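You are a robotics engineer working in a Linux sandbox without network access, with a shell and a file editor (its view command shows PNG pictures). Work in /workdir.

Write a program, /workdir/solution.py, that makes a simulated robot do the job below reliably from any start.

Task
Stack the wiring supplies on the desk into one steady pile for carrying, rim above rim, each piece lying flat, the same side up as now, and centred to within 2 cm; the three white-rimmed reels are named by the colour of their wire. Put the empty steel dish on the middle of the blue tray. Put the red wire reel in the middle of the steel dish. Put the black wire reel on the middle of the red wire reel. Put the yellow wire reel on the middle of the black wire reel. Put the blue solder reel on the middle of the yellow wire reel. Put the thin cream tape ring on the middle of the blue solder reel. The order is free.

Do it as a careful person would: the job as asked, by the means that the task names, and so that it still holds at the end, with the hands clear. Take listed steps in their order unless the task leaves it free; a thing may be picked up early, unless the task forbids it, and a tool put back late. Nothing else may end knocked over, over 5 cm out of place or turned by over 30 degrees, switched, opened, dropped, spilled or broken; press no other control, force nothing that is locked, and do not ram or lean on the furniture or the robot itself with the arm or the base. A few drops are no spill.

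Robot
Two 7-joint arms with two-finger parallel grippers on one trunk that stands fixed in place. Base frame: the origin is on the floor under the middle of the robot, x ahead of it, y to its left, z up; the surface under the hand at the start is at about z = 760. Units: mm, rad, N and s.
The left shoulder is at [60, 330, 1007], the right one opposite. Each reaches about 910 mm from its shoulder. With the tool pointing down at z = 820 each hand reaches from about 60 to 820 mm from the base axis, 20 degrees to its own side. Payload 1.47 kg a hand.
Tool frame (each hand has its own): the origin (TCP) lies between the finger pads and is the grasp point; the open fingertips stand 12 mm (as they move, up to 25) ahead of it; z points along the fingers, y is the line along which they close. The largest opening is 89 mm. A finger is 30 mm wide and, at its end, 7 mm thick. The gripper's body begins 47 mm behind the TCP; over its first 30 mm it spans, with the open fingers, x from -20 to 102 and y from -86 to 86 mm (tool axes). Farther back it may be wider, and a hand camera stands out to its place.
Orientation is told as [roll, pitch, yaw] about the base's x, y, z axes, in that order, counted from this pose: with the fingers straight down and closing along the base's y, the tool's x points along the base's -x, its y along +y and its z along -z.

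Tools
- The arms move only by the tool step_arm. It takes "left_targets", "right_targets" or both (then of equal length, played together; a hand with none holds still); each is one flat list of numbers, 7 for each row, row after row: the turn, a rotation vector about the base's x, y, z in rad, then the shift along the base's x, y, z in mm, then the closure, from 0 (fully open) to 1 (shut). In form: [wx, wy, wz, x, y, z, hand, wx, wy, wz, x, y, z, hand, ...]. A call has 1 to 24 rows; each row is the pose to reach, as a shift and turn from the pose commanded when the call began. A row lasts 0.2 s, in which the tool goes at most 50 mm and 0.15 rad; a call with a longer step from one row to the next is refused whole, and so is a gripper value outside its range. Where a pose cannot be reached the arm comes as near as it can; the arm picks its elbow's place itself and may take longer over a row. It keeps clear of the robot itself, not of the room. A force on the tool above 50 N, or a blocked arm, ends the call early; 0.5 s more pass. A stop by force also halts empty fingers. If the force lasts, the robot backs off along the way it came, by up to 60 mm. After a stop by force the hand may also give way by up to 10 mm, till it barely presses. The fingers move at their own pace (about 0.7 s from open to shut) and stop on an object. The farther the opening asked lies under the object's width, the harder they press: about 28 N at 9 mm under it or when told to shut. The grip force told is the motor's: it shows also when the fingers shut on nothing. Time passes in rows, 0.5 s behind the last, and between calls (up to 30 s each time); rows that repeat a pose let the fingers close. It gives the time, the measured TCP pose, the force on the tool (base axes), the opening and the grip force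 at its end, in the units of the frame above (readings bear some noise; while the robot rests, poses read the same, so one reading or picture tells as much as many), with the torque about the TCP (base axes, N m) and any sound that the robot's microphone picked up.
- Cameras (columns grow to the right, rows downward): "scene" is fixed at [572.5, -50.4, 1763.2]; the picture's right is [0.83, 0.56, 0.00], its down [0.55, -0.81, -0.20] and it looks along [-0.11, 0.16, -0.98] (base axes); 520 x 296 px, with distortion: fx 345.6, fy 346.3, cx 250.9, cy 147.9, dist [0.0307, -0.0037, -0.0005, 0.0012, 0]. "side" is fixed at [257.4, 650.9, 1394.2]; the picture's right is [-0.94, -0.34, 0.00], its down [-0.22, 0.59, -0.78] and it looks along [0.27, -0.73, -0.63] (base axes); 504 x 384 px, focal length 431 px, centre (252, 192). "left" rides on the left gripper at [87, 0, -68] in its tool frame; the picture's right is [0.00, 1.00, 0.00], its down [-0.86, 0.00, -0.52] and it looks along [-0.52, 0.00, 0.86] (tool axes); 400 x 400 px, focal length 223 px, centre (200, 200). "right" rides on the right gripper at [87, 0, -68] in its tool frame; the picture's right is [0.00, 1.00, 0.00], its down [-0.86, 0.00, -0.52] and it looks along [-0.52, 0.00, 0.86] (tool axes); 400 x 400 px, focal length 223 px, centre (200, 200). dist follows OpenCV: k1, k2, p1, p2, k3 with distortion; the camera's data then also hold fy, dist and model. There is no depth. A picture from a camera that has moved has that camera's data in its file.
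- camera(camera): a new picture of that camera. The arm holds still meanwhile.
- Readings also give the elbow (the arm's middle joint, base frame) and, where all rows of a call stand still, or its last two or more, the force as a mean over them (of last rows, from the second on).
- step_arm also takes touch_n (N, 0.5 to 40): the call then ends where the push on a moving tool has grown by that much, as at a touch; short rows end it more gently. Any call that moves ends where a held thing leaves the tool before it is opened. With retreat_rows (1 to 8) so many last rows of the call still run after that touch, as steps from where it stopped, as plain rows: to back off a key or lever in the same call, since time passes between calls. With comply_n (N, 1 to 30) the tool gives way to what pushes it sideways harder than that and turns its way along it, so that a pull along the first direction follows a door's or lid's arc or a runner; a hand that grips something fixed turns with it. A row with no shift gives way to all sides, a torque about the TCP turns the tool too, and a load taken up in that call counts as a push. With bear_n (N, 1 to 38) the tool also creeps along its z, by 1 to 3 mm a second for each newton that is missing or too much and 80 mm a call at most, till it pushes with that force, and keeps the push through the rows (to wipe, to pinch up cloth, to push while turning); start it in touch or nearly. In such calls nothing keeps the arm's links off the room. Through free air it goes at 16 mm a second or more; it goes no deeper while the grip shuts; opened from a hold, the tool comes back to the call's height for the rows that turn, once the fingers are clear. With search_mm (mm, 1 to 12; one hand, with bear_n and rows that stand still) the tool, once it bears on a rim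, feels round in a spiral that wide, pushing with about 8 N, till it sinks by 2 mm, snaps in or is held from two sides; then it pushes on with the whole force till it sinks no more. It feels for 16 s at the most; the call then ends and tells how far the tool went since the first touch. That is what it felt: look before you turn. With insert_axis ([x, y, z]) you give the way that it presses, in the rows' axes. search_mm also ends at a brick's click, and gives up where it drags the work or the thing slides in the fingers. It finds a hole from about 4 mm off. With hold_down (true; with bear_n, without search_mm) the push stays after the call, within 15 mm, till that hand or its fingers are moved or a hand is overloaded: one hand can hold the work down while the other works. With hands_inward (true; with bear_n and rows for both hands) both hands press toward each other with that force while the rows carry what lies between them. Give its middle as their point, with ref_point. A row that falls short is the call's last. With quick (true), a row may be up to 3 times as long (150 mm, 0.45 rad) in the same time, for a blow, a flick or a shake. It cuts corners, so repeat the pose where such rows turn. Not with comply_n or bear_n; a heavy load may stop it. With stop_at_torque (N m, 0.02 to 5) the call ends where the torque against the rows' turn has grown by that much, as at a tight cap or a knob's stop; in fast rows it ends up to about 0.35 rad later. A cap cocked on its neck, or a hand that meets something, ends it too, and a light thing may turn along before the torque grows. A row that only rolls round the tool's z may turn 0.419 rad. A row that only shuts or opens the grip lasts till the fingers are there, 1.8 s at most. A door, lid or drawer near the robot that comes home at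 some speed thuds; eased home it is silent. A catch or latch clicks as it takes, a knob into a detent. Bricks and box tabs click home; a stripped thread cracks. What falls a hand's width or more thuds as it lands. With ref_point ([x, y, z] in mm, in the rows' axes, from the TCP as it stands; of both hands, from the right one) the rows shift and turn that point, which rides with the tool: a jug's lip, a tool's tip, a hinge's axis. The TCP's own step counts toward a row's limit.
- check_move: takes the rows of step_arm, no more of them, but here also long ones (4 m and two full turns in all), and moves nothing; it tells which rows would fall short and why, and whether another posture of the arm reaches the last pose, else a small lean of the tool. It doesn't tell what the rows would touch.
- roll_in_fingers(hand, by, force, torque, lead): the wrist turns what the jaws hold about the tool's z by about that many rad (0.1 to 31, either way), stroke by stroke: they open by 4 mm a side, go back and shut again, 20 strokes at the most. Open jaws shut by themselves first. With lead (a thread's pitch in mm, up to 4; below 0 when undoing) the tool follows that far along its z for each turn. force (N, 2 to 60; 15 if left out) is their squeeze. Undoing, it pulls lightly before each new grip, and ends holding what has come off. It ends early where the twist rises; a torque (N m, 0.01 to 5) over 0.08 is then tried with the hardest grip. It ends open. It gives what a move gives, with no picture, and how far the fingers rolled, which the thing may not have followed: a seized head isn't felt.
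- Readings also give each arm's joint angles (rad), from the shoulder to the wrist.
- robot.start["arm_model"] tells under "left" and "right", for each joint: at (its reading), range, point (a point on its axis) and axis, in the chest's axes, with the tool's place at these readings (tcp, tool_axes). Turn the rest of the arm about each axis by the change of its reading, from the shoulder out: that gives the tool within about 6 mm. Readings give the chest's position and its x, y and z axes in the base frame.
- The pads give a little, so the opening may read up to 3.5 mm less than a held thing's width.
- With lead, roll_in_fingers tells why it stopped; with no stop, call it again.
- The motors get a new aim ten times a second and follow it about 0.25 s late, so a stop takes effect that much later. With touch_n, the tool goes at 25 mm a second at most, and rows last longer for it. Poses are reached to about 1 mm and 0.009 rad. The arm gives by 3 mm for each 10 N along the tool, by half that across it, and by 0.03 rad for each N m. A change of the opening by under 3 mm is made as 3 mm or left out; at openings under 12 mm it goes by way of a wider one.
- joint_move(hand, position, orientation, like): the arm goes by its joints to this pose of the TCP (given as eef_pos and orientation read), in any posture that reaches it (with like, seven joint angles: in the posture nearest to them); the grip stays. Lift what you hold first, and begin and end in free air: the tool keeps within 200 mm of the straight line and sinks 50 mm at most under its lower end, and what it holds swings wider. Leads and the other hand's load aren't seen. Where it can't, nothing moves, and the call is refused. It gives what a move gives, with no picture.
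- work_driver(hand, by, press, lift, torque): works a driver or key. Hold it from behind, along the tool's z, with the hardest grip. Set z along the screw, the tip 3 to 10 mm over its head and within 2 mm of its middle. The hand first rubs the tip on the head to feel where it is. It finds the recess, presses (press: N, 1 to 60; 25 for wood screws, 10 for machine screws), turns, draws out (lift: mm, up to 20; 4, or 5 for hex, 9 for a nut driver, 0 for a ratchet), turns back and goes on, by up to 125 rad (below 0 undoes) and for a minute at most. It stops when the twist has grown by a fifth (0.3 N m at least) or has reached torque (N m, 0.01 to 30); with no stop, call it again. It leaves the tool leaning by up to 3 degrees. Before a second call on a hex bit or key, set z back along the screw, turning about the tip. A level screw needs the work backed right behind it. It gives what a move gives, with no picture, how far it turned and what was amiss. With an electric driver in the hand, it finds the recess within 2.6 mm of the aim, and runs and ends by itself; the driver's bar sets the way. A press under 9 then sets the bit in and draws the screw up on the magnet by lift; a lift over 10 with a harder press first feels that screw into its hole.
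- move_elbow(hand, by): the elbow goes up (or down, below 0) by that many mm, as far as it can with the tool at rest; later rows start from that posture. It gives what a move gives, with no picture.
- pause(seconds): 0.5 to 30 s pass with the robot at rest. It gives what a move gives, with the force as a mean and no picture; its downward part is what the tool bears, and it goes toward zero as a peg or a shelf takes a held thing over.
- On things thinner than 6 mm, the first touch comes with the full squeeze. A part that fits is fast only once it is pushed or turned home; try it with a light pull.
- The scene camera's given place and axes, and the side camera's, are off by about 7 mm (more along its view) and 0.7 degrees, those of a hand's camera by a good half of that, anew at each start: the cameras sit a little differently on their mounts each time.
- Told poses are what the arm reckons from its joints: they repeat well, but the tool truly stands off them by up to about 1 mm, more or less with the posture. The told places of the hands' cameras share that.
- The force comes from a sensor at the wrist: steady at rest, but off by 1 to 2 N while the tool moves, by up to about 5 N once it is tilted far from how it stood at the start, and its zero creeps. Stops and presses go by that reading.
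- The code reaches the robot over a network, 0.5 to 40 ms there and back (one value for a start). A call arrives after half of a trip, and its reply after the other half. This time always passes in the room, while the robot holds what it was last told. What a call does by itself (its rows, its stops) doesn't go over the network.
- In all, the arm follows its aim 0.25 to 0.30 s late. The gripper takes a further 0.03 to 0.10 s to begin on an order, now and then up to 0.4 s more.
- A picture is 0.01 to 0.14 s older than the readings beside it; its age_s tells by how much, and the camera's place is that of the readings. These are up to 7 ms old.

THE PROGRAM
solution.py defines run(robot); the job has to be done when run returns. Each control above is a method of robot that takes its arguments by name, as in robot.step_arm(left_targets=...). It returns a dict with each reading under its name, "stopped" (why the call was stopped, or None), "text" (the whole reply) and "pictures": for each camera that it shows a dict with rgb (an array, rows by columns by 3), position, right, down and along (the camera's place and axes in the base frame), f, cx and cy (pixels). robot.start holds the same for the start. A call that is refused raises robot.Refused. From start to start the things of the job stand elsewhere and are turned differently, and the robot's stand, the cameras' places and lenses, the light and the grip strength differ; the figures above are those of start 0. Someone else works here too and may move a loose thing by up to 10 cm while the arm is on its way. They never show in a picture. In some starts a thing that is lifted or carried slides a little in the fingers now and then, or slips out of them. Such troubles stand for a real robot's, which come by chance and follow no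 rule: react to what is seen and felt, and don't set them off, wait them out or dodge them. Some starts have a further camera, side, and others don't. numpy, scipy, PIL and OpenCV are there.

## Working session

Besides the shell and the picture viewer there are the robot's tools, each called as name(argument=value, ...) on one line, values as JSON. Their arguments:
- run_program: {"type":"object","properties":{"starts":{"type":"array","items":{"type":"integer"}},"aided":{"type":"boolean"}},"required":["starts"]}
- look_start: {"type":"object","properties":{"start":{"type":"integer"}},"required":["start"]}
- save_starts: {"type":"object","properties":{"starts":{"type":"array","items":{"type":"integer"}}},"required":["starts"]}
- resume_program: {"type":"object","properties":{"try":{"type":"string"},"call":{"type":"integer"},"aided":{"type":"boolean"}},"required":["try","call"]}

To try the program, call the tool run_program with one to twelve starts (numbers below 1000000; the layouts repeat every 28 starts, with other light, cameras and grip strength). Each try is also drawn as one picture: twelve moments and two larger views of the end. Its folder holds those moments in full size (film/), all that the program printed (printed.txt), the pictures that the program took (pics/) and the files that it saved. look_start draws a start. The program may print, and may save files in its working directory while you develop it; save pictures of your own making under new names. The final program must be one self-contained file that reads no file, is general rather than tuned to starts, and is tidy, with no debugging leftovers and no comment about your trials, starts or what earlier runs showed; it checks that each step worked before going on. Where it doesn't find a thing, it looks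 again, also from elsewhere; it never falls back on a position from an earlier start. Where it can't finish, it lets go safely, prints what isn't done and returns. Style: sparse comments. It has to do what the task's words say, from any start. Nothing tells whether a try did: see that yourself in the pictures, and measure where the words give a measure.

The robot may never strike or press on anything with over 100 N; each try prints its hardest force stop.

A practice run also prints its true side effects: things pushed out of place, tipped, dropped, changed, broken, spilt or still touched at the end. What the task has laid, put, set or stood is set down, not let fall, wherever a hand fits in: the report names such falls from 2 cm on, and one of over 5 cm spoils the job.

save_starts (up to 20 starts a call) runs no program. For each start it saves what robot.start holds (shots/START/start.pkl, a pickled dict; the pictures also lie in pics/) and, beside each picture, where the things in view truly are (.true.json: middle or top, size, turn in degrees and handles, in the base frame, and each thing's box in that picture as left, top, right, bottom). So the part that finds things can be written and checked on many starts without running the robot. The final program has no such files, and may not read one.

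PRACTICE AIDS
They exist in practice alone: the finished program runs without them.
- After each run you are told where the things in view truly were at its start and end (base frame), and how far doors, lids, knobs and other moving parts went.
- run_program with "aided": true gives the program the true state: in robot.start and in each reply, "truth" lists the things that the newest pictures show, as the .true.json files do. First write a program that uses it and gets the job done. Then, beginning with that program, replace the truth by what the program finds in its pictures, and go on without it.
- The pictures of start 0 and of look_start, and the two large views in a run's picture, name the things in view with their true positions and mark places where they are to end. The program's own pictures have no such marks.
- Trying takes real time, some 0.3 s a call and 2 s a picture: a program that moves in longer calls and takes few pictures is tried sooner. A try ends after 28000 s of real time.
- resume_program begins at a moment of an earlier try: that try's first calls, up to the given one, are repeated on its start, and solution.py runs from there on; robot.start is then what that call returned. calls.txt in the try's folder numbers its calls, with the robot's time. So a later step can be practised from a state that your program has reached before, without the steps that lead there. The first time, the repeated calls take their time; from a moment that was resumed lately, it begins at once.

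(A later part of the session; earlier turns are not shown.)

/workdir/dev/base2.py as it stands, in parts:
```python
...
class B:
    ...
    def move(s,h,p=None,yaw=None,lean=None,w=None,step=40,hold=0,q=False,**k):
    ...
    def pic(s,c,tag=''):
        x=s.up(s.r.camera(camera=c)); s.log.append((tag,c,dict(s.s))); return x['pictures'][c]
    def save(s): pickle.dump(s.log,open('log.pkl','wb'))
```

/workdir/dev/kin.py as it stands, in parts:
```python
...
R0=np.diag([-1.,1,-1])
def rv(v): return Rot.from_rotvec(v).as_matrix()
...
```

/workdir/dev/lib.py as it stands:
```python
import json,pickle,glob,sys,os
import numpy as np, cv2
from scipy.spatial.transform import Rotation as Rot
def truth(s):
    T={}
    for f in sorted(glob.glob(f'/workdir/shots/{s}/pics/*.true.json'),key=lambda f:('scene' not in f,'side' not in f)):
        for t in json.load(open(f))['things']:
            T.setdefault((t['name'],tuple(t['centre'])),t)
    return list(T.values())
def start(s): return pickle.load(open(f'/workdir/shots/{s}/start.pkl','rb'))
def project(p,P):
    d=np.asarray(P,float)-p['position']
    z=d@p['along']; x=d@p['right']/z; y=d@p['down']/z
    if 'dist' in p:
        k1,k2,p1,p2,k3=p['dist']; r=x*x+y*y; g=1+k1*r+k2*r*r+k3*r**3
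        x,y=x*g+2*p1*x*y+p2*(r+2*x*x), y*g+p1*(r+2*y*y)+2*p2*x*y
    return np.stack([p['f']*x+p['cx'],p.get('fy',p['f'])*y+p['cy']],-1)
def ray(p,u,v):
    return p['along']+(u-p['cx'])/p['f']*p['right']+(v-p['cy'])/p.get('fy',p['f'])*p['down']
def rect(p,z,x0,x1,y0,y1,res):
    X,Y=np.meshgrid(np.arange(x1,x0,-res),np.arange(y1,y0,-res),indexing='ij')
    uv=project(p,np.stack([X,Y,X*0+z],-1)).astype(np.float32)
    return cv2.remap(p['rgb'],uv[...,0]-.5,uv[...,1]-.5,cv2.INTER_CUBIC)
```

```bash
cd /workdir/runs/005_start7; head -38 printed.txt | cut -c1-150; cd ../../dev; cat > v3.py <<'E'
from lib import *
L=pickle.load(open(glob.glob(f'../runs/{sys.argv[1]}_*/log.pkl')[0],'rb'))
pat=sys.argv[2].split(','); cols=int(sys.argv[3]); sc=float(sys.argv[4])
ims=[]
for i,(t,c,x) in enumerate(L):
    if any(p in t for p in pat) or str(i) in pat:
        im=cv2.resize(x['pictures'][c]['rgb'],(int(400*sc),int(400*sc)),interpolation=cv2.INTER_AREA if sc<1 else cv2.INTER_CUBIC); cv2.putText(im,f'{i} {t}',(3,14),0,.5,(255,255,0)); ims.append(im)
while len(ims)%cols: ims.append(ims[0]*0)
cv2.imwrite('o.png',np.vstack([np.hstack(ims[i:i+cols]) for i in range(0,len(ims),cols)])[:,:,::-1])
E
python3 v3.py 005 dish,red 5 .9
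```

```text
r t 3.2 [ 329.6 -119.4  999.2] err [-0.4  0.6 -0.8] 0.003 w 88.7 0.1 F [0.0, -0.2, 0.0] elb [  95. -476. 1264.] q7 -2.075  []
r t 5.2 [ 520.3 -120.4 1000.8] err [ 0.3 -0.4  0.8] 0.003 w 88.7 0.2 F [0.0, 0.2, 0.1] elb [ 169. -361. 1282.] q7 -2.491  []
r t 9.2 [500.  -39.7 999.8] err [ 0.   0.3 -0.2] 0.003 w 88.7 0.0 F [0.0, 0.0, -0.1] elb [ 188. -330. 1276.] q7 -0.761  []
r t 12.6 [ 599.5 -119.9 1000.2] err [-0.5  0.1  0.2] 0.005 w 88.7 0.1 F [-0.2, -0.1, 0.0] elb [ 239. -348. 1244.] q7 0.634  []
r t 16.8 [ 329.7 -519.8 1049.9] err [-0.3  0.2 -0.1] 0.004 w 88.7 0.1 F [-0.1, 0.2, -0.3] elb [  12. -235. 1285.] q7 -2.852  []
l t 18.4 [ 330.2  119.7 1000. ] err [ 0.2 -0.3  0. ] 0.007 w 88.7 0.1 F [-0.4, 0.0, 0.3] elb [1.000e+00 3.870e+02 1.293e+03] q7 -2.449  []
l t 20.1 [520.5 101.  999.9] err [ 0.5  1.  -0.1] 0.006 w 88.7 0.1 F [-0.6, 0.6, -0.4] elb [ 139.  284. 1290.] q7 -2.698  []
l t 23.4 [ 499.5  -60.2 1000.4] err [-0.5 -0.2  0.4] 0.005 w 88.7 0.1 F [-0.1, 0.0, 0.4] elb [ 171.  212. 1257.] q7 -0.887  []
l t 26.7 [ 6.006e+02 -5.000e-01  1.000e+03] err [ 0.6 -0.5  0. ] 0.003 w 88.7 0.0 F [-0.4, -0.5, 0.3] elb [ 220.  190. 1215.] q7 0.417  []
l t 33.5 [699.4 130.  999.4] err [-0.6  0.  -0.6] 0.002 w 88.7 0.0 F [-0.7, -0.1, -0.3] elb [ 235.  257. 1236.] q7 -2.609  []
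l t 34.5 [ 700.   179.2 1000.9] err [ 0.  -0.8  0.9] 0.003 w 88.7 0.1 F [-0.3, -0.1, 0.3] elb [ 226.  275. 1248.] q7 -2.69  []
l t 35.5 [700.3 230.3 998.9] err [ 0.3  0.3 -1.1] 0.002 w 88.7 0.2 F [-0.6, -0.1, 0.0] elb [ 220.  290. 1255.] q7 -2.775  []
l t 36.5 [ 699.9  279.9 1000.3] err [-0.1 -0.1  0.3] 0.002 w 88.7 0.1 F [-0.6, 0.0, 0.2] elb [ 216.  300. 1259.] q7 -2.882  []
l t 37.8 [ 649.8  206.  1000.3] err [-0.2  1.   0.3] 0.005 w 88.7 0.2 F [-0.9, 0.1, 0.0] elb [ 178.  292. 1278.] q7 -2.688  []
l t 39.0 [ 730.5  204.  1000. ] err [ 0.5 -1.   0. ] 0.010 w 88.7 0.1 F [-0.7, 0.4, 0.0] elb [ 253.  277. 1228.] q7 -2.756  []
l t 47.5 [344.9 236.6 792.7] err [-0.1 -0.4 -0.3] 0.003 w 88.7 0.1 F [-0.3, -0.4, 0.0] elb [  56.  339. 1305.] q7 -2.62  []
l t 49.0 [344.9 236.6 793.1] err [0.  0.  0.4] 0.004 w 80.4 24.1 F [-0.3, -0.2, 0.5] elb [  56.  339. 1305.] q7 -2.611  []
l t 50.2 [345.5 237.5 853.2] err [0.5 0.5 0.2] 0.004 w 80.4 23.9 F [0.0, -0.3, -0.2] elb [1.000e+00 3.630e+02 1.297e+03] q7 -2.609  []
l t 53.8 [ 357.3 -126.1  852.8] err [-0.6 -0.1 -0.4] 0.007 w 80.4 24.2 F [-0.1, -0.5, -0.7] elb [ 163.  211. 1260.] q7 -1.892  []
l t 55.3 [ 284.7 -139.   810.3] err [0.7 0.  0.3] 0.005 w 80.4 23.9 F [-0.5, 0.2, -0.5] elb [ 153.  200. 1258.] q7 -1.74  []
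l t 57.6 [ 284.3 -138.9  797.2] err [ 0.3  0.1 11.2] 0.007 w 80.4 23.9 F [-0.5, -0.1, 0.2] elb [ 157.  194. 1254.] q7 -1.723 stopped in row 9 (left ha
dish support at 764.2029585785212
l t 58.9 [ 284.2 -138.8  797.3] err [-0.1  0.1  0.1] 0.007 w 88.7 0.1 F [-0.3, -0.7, 0.5] elb [ 156.  195. 1255.] q7 -1.726  []
[('steel dish', [284.0, -138.0, 780.0], 0, [764.0, 796.0]), ('parts tray', [284.0, -139.0, 770.0], 0, [760.0, 780.0])]
r t 76.3 [548.7 -22.4 804.4] err [-0.3  0.6  0.5] 0.007 w 80.0 0.1 F [-0.2, 0.0, 0.0] elb [ 302. -338. 1180.] q7 -1.918  []
r t 77.7 [549.1 -22.6 804.7] err [ 0.4 -0.2  0.3] 0.003 w 64.0 24.0 F [-0.4, -0.2, 0.0] elb [ 302. -340. 1179.] q7 -1.92  []
r t 79.0 [549.4 -23.  863.4] err [ 0.4  0.  -0.5] 0.004 w 64.0 23.8 F [-0.2, 0.0, -1.0] elb [ 285. -342. 1202.] q7 -1.969  []
r t 81.6 [ 356.9 -151.7  863.4] err [-1.   0.3  0. ] 0.005 w 64.0 24.5 F [-0.3, 0.1, -0.9] elb [ 122. -465. 1265.] q7 -1.918  []
r t 83.0 [ 284.7 -139.   824.1] err [0.7 0.  0.2] 0.008 w 64.0 23.7 F [-0.2, 0.0, -0.9] elb [ 116. -465. 1266.] q7 -1.726  []
r t 84.2 [ 284.4 -139.1  822.5] err [ 0.4 -0.1 22.6] 0.003 w 64.0 24.1 F [-0.5, -0.1, 0.0] elb [ 117. -464. 1267.] q7 -1.735 stopped in row 3 (right h
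red support at 778.6123012747433
r t 85.4 [ 284.4 -139.1  822.5] err [0. 0. 0.] 0.003 w 76.4 0.0 F [-0.2, 0.2, 0.1] elb [ 117. -464. 1267.] q7 -1.735  []
[('steel dish', [288.0, -139.0, 780.0], 0, [764.0, 796.0]), ('parts tray', [284.0, -139.0, 770.0], 0, [760.0, 780.0]), ('wire reel', [288.0, -141.0, 7
r t 99.0 [ 459.4 -190.   787.3] err [-0.6  0.  -0.6] 0.008 w 80.4 0.0 F [-0.2, 0.0, 0.2] elb [ 129. -220. 1275.] q7 -1.597  []
r t 100.5 [ 460.4 -189.8  787.8] err [1.  0.2 0.5] 0.004 w 64.0 24.1 F [0.0, 0.1, -0.1] elb [ 130. -219. 1274.] q7 -1.59  []
r t 101.9 [ 459.7 -190.2  853.5] err [-0.3 -0.2  0.6] 0.004 w 64.0 24.1 F [-0.1, 0.1, -0.8] elb [ 108. -290. 1298.] q7 -1.318  []
r t 104.1 [ 284.4 -214.7  852.8] err [ 0.4 -0.7 -0.7] 0.003 w 64.0 24.3 F [-0.1, 0.0, -0.9] elb [  16. -507. 1242.] q7 -0.63  []
r t 105.5 [ 283.8 -138.1  839.8] err [-0.2  0.9 -0.1] 0.003 w 64.0 23.5 F [-0.3, 0.1, -0.8] elb [  76. -441. 1283.] q7 -0.503  []
```

View /workdir/dev/o.png

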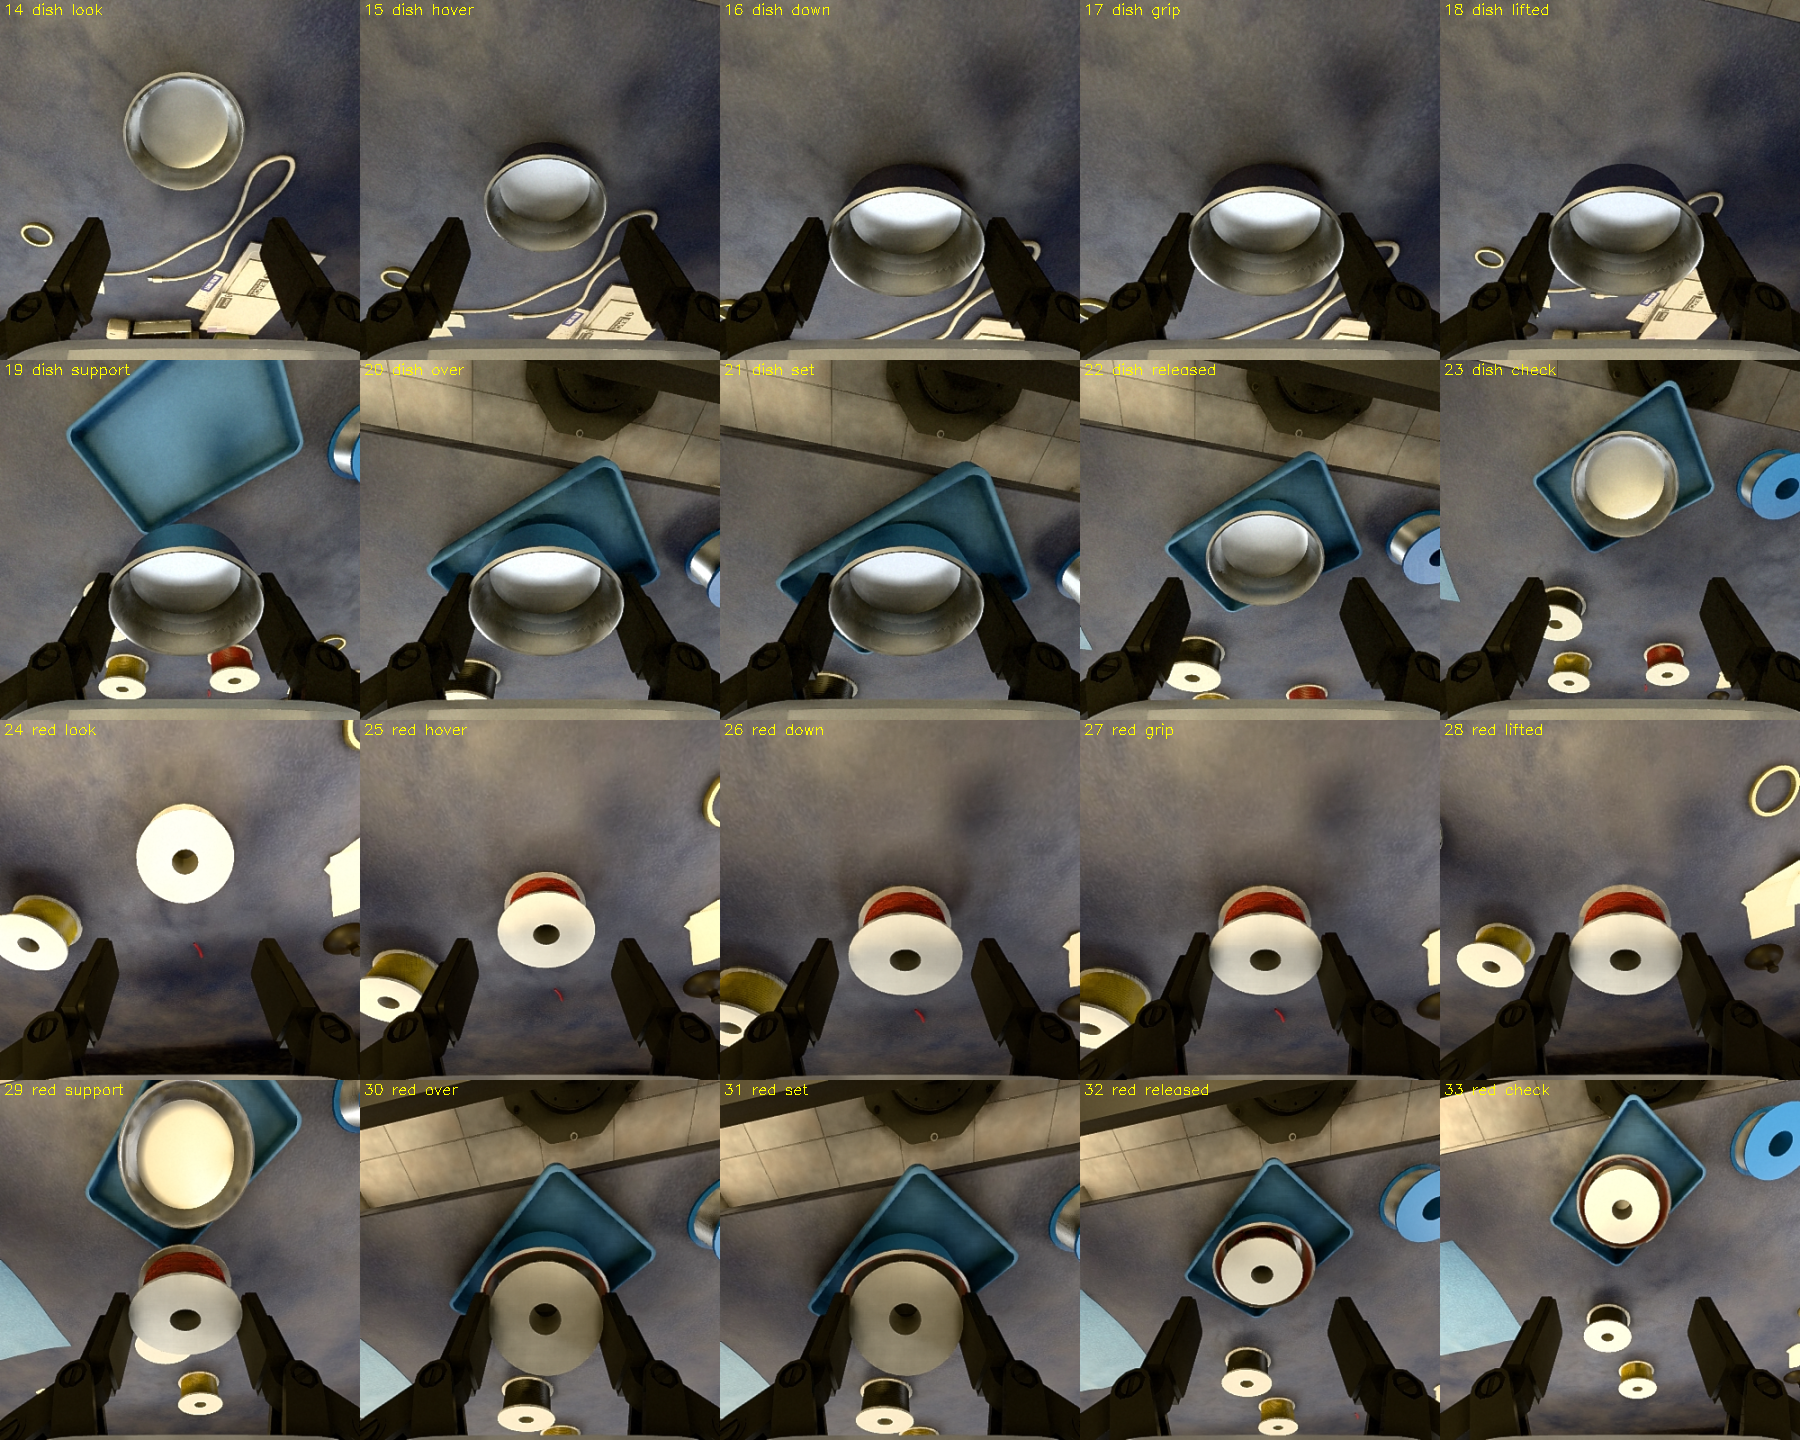

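```bash
cd /workdir/dev; python3 v3.py 005 survey,far,40,43,49,50,53,59,60,63,65,66,67,69,70,71,72,73 6 .78
```

```text
(no output)
```

View /workdir/dev/o.png

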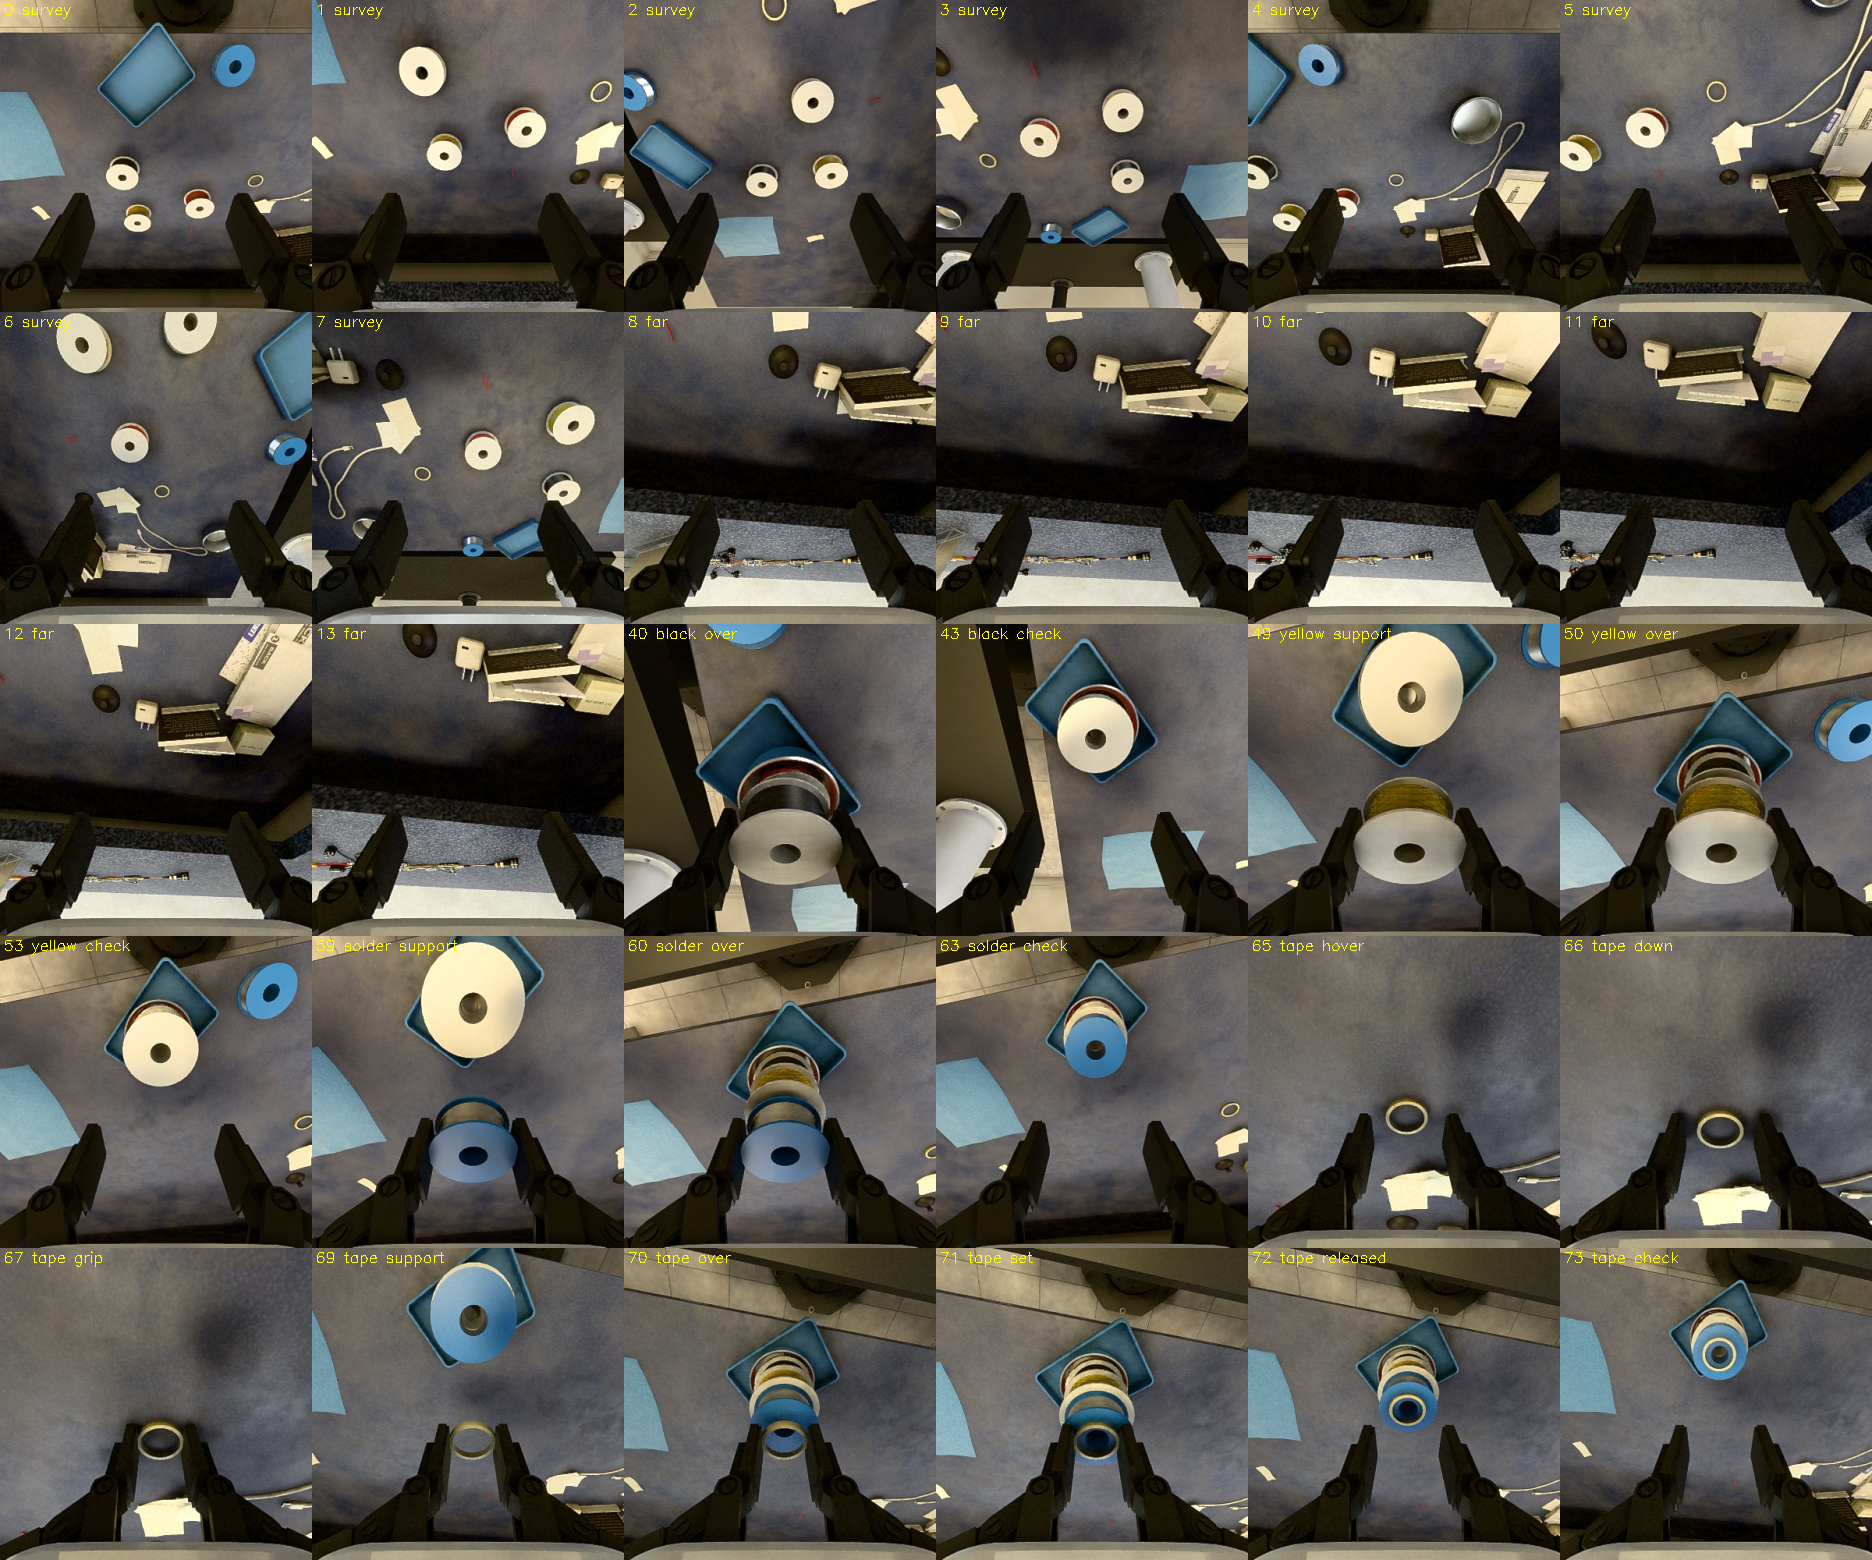

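```bash
cd /workdir/dev; cat > st1.py <<'E'
from lib import *
import time
L=pickle.load(open('../runs/005_start7/log.pkl','rb'))
P=[x['pictures'][c] for t,c,x in L if t=='far']
def handmask(p):
    m=np.ones((400,400),np.uint8)
    m[368:]=0
    for s in(-1,1):
        pts=np.array([[200+s*65,275],[200+s*85,228],[200+s*135,228],[200+s*200,320],[200+s*200,400],[200+s*95,400]])
        cv2.fillPoly(m,[pts],0)
    return m
def stereo(ref,others,near=130,far=620,n=110):
    def prep(p):
        g=np.sqrt(p['rgb'].astype(np.float32).mean(2)+4)
        return cv2.GaussianBlur(g,(0,0),.7)
    def K(p): return np.array([[p['f'],0,p['cx']-.5],[0,p['f'],p['cy']-.5],[0,0,1]])
    def Rm(p): return np.array([p['right'],p['down'],p['along']])
    box=lambda a:cv2.blur(a,(7,7))
    a=prep(ref); ma=box(a); va=box(a*a)-ma*ma
    inv=np.linspace(1/far,1/near,n)
    G=[prep(p) for p in others]; M=[handmask(p) for p in others]
    vol=np.zeros((n,400,400),np.float32)
    for i,d in enumerate(inv):
        sc=[]
        for p,g,m in zip(others,G,M):
            H=K(p)@(Rm(p)@Rm(ref).T+np.outer(Rm(p)@(ref['position']-p['position']),[0,0,d]))@np.linalg.inv(K(ref))
            b=cv2.warpPerspective(g,H,(400,400),flags=cv2.INTER_LINEAR|cv2.WARP_INVERSE_MAP)
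            ok=cv2.warpPerspective(m,H,(400,400),flags=cv2.INTER_NEAREST|cv2.WARP_INVERSE_MAP)
            mb=box(b); vb=box(b*b)-mb*mb
            sc.append((2*(box(a*b)-ma*mb)/(va+vb+.004)-.15*np.abs(ma-mb))*ok)
        sc=np.sort(np.array(sc),0)
        vol[i]=sc[-3:].mean(0)
    k=vol.argmax(0); best=vol.max(0)
    v,u=np.mgrid[:400,:400]
    rays=np.stack([(u+.5-ref['cx'])/ref['f'],(v+.5-ref['cy'])/ref['f'],u*0+1.],-1)@Rm(ref)
    return ref['position']+rays/inv[k][...,None],best*handmask(ref)
t=time.time()
X,b=stereo(P[2],[P[i] for i in(0,1,3,4,5)])
print(time.time()-t)
ok=b>.65
hm=cv2.applyColorMap(np.clip((X[...,2]-740)/220*255,0,255).astype(np.uint8),cv2.COLORMAP_JET)*ok[...,None]
Q=X[ok]
side=np.zeros((400,600,3),np.uint8); top=np.zeros((400,500,3),np.uint8)
col=cv2.applyColorMap(np.clip((Q[:,2:]-740)/220*255,0,255).astype(np.uint8),cv2.COLORMAP_JET)[:,0]
o=np.argsort(Q[:,2]); Q=Q[o]; col=col[o]
i=(1100-Q[:,2]).astype(int); j=(Q[:,0]-500).astype(int); m=(i>=0)&(i<400)&(j>=0)&(j<600); side[i[m],j[m]]=col[m]
i=(950-Q[:,0]).astype(int); j=(500-Q[:,1]).astype(int); m=(i>=0)&(i<400)&(j>=0)&(j<500); top[i[m],j[m]]=col[m]
for x in range(500,1100,100): cv2.putText(side,'|%d'%x,(x-502,395),0,.4,(255,255,255))
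for z in range(750,1100,50): cv2.putText(side,'-%d'%z,(0,1100-z+4),0,.4,(255,255,255))
for x in range(600,950,50): cv2.putText(top,'-%d'%x,(0,950-x+4),0,.4,(255,255,255))
for y in range(100,500,100): cv2.putText(top,'|%d'%y,(500-y-2,395),0,.4,(255,255,255))
cv2.imwrite('o.png',np.hstack([(np.sqrt(P[2]['rgb'][:,:,::-1]/255)*255).astype(np.uint8),hm,side,top]))
E
python3 st1.py
```

```text
2.945754289627075
```

View /workdir/dev/o.png

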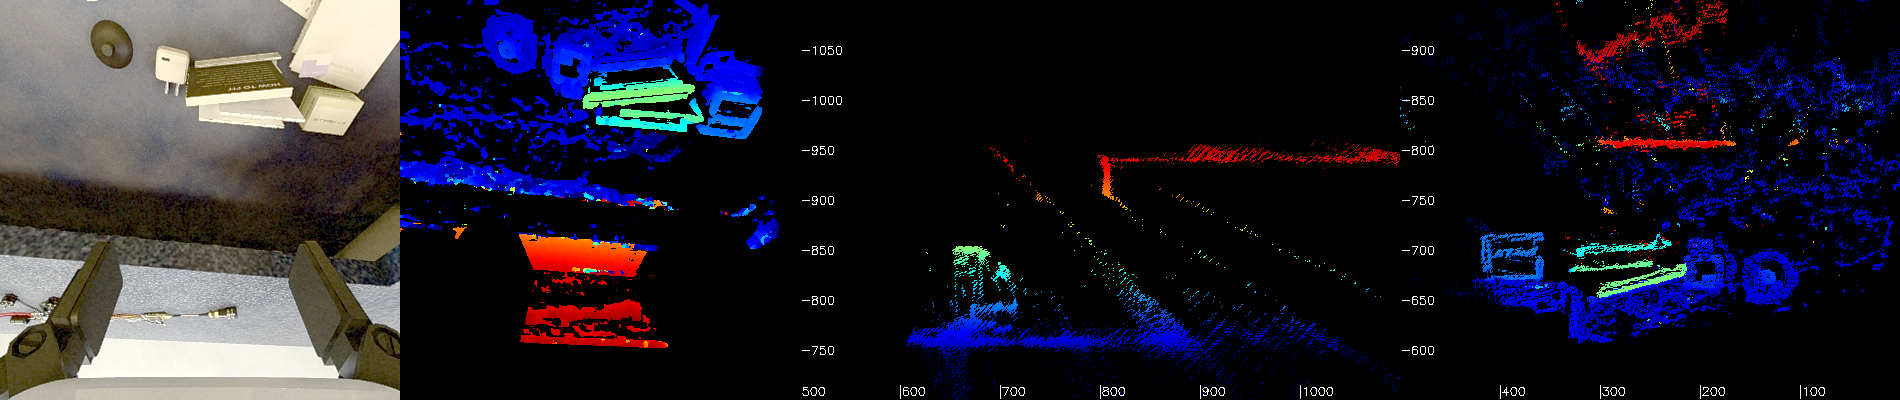

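```bash
cd /workdir/dev; cat > srch.py <<'E'
from kin import *
def ori(yaw=0,lean=0): return rv([0,0,np.radians(yaw)])@rv([0,-np.radians(lean),0])@R0
def ext(w): return 12+np.sqrt(55**2-(w/2-8.93)**2)-42.04
def boxes(w):
    return np.array([[-16,16,-w/2-12,w/2+12,-25,ext(w)],[-14,14,-48-.45*w,48+.45*w,-85,-25],[-24,24,-52,52,-75,-45],[-31,31,-52,52,-110,-75],[-37,37,-49,49,-150,-110],
     [-58,-30,-18,18,-116,-80],[76,108,-18,18,-97,-63],[30,80,-8,8,-125,-88]])
def clear(p,R,w,Q):
    q=(Q-p)@R; B=boxes(w)
    d=np.maximum(np.maximum(B[None,:,0::2]-q[:,None],q[:,None]-B[None,:,1::2]),0)
    d=np.linalg.norm(d,axis=2).min(0)
    c=np.hypot(np.maximum(np.hypot(q[:,0],q[:,1])-38,0),np.maximum(np.maximum(q[:,2]+150,-285-q[:,2]),0)).min()
    return min(d.min(),c)
def plate(c,l,t,yaw,top):
    u=np.array([np.cos(np.radians(yaw)),np.sin(np.radians(yaw))]); v=np.array([-u[1],u[0]])
    return [[*(c+a*u+b*v),z] for a in np.linspace(-l/2,l/2,int(l/6)+2) for b in np.linspace(-t/2,t/2,int(t/10)+2) for z in np.arange(top,765,-8)]
def world(off):
    Q=plate(np.array([668,254]),88,7,105,852)+plate(np.array([683,283]),80,3,94,846)+plate(np.array([700,270]),88,3,94,829)+plate(np.array([692,385]),55,42,90,797)+plate(np.array([684,192]),34,45,88,780)+plate(np.array([672,127]),30,30,0,780)
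    Q+=[[810+dx,y,z] for y in range(-300,600,6) for dx,z in((0,903),(0,915),(0,928),(0,940),(20,903),(40,903),(60,903),(80,903))]
    Q+=[[x,445,z] for x in range(300,810,8) for z in(903,920,940)]
    return np.array(Q,float)+[*off,0]
def stretch(p,R,S):
    d=p-247*R[:,2]-S; a=d@R[:,2]; r=np.linalg.norm(d-a*R[:,2]); return np.hypot(a,r-76)
for s in (0,1,11,18,25,15,23,19,3,4,21,26,5,12,17,20):
    T=truth(s); tp=[t for t in T if t['name']=='tape roll'][0]['centre']; pk=[t for t in T if t['name']=='lens protector pack']
    off=np.array(pk[0]['centre'][:2])-[668,254] if pk else np.array([50,-50])
    Q=world(off); Q=Q[np.hypot(*(Q[:,:2]-tp[:2]).T)<260]
    out=[]
    for lim in (642,635,625):
      res=[]
      for sg in (1,-1):
        for lean in range(-40,41,5):
            for yaw in range(-180,180,10):
                R=ori(yaw,lean); p=np.array([tp[0],tp[1],761])-R@[np.sign(lean)*15,0,ext(33)]
                if stretch(p,R,np.array([60,330*sg,1007]))>lim: continue
                c=min(clear(p+[0,0,dz],R,48,Q) for dz in(0,12))
                res.append((round(min(c,25)-.1*abs(lean),1),round(c),sg,yaw,lean))
      out.append(max(res)[1:] if res else None)
    print(s,tp,off,out)
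E
python3 srch.py
```

```text
0 [827.0, 124.0, 762.0] [50.  0.] [(26, 1, 40, 40), (24, 1, 30, 35), (22, 1, 30, 40)]
1 [837.0, 282.0, 762.0] [50.  0.] [(0, 1, 170, -20), (0, 1, 170, -20), (0, 1, 170, -25)]
11 [828.0, 251.0, 762.0] [50. 50.] [(9, 1, 10, 30), (9, 1, 10, 30), (9, 1, 10, 30)]
18 [836.0, 6.0, 762.0] [50.  0.] [(35, 1, 0, 40), (35, 1, 0, 40), (29, 1, -20, 40)]
25 [844.0, 192.0, 762.0] [ 50 -50] [(1, 1, 30, 30), (0, 1, 170, -25), (1, 1, -50, 35)]
15 [782.0, 87.0, 762.0] [0. 0.] [(25, 1, 10, 35), (25, 1, 10, 35), (25, 1, 10, 35)]
23 [759.0, 35.0, 762.0] [0. 0.] [(29, 1, 0, 25), (29, 1, 0, 25), (29, 1, 0, 25)]
19 [754.0, 24.0, 762.0] [0. 0.] [(34, 1, 0, 25), (34, 1, 0, 25), (34, 1, 0, 25)]
3 [748.0, 63.0, 762.0] [0. 0.] [(30, 1, 0, 20), (30, 1, 0, 20), (30, 1, 0, 20)]
4 [723.0, 10.0, 762.0] [0. 0.] [(35, 1, 0, 10), (35, 1, 0, 10), (45, 1, 0, 15)]
21 [674.0, -51.0, 762.0] [   0. -100.] [(47, -1, 90, 0), (47, -1, 90, 0), (47, -1, 90, 0)]
26 [727.0, 103.0, 762.0] [0. 0.] [(31, 1, 0, 10), (31, 1, 0, 10), (31, 1, 0, 10)]
5 [598.0, 208.0, 762.0] [0. 0.] [(25, 1, 50, -5), (25, 1, 50, -5), (25, 1, 50, -5)]
12 [594.0, 244.0, 762.0] [ 0. 50.] [(30, 1, -20, 0), (30, 1, -20, 0), (30, 1, -20, 0)]
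17 [588.0, 213.0, 762.0] [0. 0.] [(30, 1, 50, 0), (30, 1, 50, 0), (30, 1, 50, 0)]
20 [648.0, 253.0, 762.0] [50. 50.] [(26, 1, 50, -5), (26, 1, 50, -5), (26, 1, 50, -5)]
```

```bash
cd /workdir/dev; cat > srch2.py <<'E'
exec(open('srch.py').read().split('for s in (0,1,11')[0])
from scipy import ndimage as ni
def handpts(w):
    P=[]
    for b in boxes(w):
        g=np.meshgrid(*[np.linspace(b[2*i],b[2*i+1],int((b[2*i+1]-b[2*i])/12)+2) for i in range(3)],indexing='ij')
        q=np.stack(g,-1).reshape(-1,3); on=((q==b[0::2])|(q==b[1::2])).any(1); P.append(q[on])
    P.append([[38*np.cos(a),38*np.sin(a),z] for a in np.arange(0,6.28,.4) for z in range(-150,-290,-15)])
    return np.vstack(P)
Q=world([50,0]); lo=np.array([450,-150,750.]); V=np.ones((190,270,120),bool); i=np.round((Q-lo)/3).astype(int); i=i[((i>=0)&(i<V.shape)).all(1)]; V[tuple(i.T)]=0
D=ni.distance_transform_edt(V)*3
def cl(W):
    i=np.clip(np.round((W-lo)/3).astype(int),0,np.array(V.shape)-1); return D[i[...,0],i[...,1],i[...,2]].min(-1)
def search(tp,S,rolls,ws,lim=638):
    A=np.array([(y,l,r) for y in range(-180,180,5) for l in range(-70,45,5) for r in rolls])
    R=Rot.from_euler('ZYX',A*[1,-1,1],degrees=True).as_matrix()@R0
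    res=[]
    for w in ws:
        if len(rolls)==1: tip=np.array([[-15,0,ext(33)],[15,0,ext(33)]])
        else: tip=np.array([[a,b*(w/2+7),ext(w)] for a in(-15,15) for b in(-1,1)])
        T=np.einsum('nij,kj->nki',R,tip); T=T[np.arange(len(R)),T[:,:,2].argmin(1)]
        p=np.array([*tp,761])-T
        d=p-247*R[:,:,2]-S; a=(d*R[:,:,2]).sum(1); rr=d-a[:,None]*R[:,:,2]; r=np.linalg.norm(rr,axis=1); st=np.hypot(a,r-76)
        H=handpts(w)
        for k in np.nonzero(st<lim)[0]:
            W=p[k]+H@R[k].T
            c=min(cl(W),W[H[:,2]<-26,2].min()-760,cl((p[k]-247*R[k,:,2]-rr[k]/r[k]*np.array([[38],[76],[130]])))-48)
            res.append((round(c,1),w,*A[k],round(st[k])))
    return [tuple(float(v) for v in r) for r in sorted(res)[::-1][:4]]
if __name__=='__main__':
  for n,tp,S in (('1',(837,282),[60,330,1007]),('25',(844,242),[60,380,1007]),('11',(828,201),[60,280,1007])):
    print(n,'grasp',search(tp,np.array(S),[0],[44]))
    for dx in(0,-10): print(n,'touch',dx,search(np.array(tp)+[dx,0],np.array(S),range(-50,51,5),[0,45,89]))
E
time python3 srch2.py
```

```text
1 grasp [(4.2, 44.0, -180.0, -20.0, 0.0, 629.0), (3.0, 44.0, 175.0, -20.0, 0.0, 628.0), (3.0, 44.0, 175.0, -25.0, 0.0, 609.0), (3.0, 44.0, 165.0, -20.0, 0.0, 630.0)]
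1 touch 0 [(13.4, 0.0, -130.0, 0.0, 35.0, 607.0), (11.2, 45.0, -135.0, -5.0, 45.0, 595.0), (11.2, 0.0, 95.0, 10.0, -20.0, 627.0), (11.2, 0.0, 75.0, -25.0, -25.0, 627.0)]
1 touch -10 [(12.4, 0.0, -135.0, 0.0, 35.0, 606.0), (12.4, 0.0, -140.0, 0.0, 35.0, 616.0), (11.2, 0.0, -90.0, 0.0, 15.0, 631.0), (11.2, 0.0, -130.0, 0.0, 30.0, 609.0)]
25 grasp [(6.0, 44.0, 30.0, 30.0, 0.0, 636.0), (3.0, 44.0, 175.0, -30.0, 0.0, 609.0), (3.0, 44.0, 170.0, -30.0, 0.0, 609.0), (3.0, 44.0, 165.0, -30.0, 0.0, 609.0)]
25 touch 0 [(12.0, 0.0, 80.0, -20.0, -25.0, 622.0), (12.0, 0.0, -100.0, 20.0, 25.0, 622.0), (11.2, 0.0, 120.0, 0.0, -35.0, 631.0), (10.8, 0.0, 130.0, -5.0, -35.0, 636.0)]
25 touch -10 [(12.4, 0.0, 130.0, -5.0, -30.0, 634.0), (12.0, 0.0, 125.0, 0.0, -35.0, 631.0), (10.8, 45.0, 125.0, 0.0, -45.0, 622.0), (9.9, 45.0, 130.0, 0.0, -45.0, 634.0)]
11 grasp [(15.0, 44.0, 15.0, 25.0, 0.0, 609.0), (12.4, 44.0, 20.0, 25.0, 0.0, 612.0), (12.0, 44.0, 25.0, 25.0, 0.0, 616.0), (10.8, 44.0, 35.0, 25.0, 0.0, 626.0)]
11 touch 0 [(21.2, 0.0, 130.0, 0.0, -35.0, 618.0), (20.0, 0.0, 140.0, 0.0, -40.0, 634.0), (20.0, 0.0, 140.0, -5.0, -40.0, 618.0), (20.0, 0.0, 135.0, 0.0, -40.0, 621.0)]
11 touch -10 [(24.2, 0.0, 135.0, 0.0, -35.0, 619.0), (21.6, 0.0, 140.0, 0.0, -35.0, 630.0), (21.6, 0.0, 130.0, 0.0, -30.0, 619.0), (20.3, 0.0, -10.0, 20.0, 35.0, 630.0)]
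real	0m19.634s
user	0m18.978s
sys	0m0.452s
```

```bash
cd /workdir; cat dev/base2.py > solution.py; cat >> solution.py <<'E'
def run(robot):
    b=B(robot)
    try: go(b,robot)
    finally: b.save()
def go(b,robot):
    b.move('left',[300,230,1080],yaw=10,q=1)
    for p,y in (([330,-150,1000],-10),([520,-150,980],-10),([500,-20,920],-90),([580,-120,920],-180)):
        b.move('right',p,yaw=y,q=1); b.pic('right','survey')
    b.move('right',[330,-450,1050],yaw=-60,q=1)
    for p,y in (([330,130,1000],10),([460,-40,920],10),([520,-100,920],90),([560,0,940],180)):
        b.move('left',p,yaw=y,q=1); b.pic('left','survey')
    for i in range(7):
        b.move('left',[635+55*(i%2),20+45*i,985],yaw=10,lean=12,q=1); b.pic('left','scan')
E
```

```text
(no output)
```

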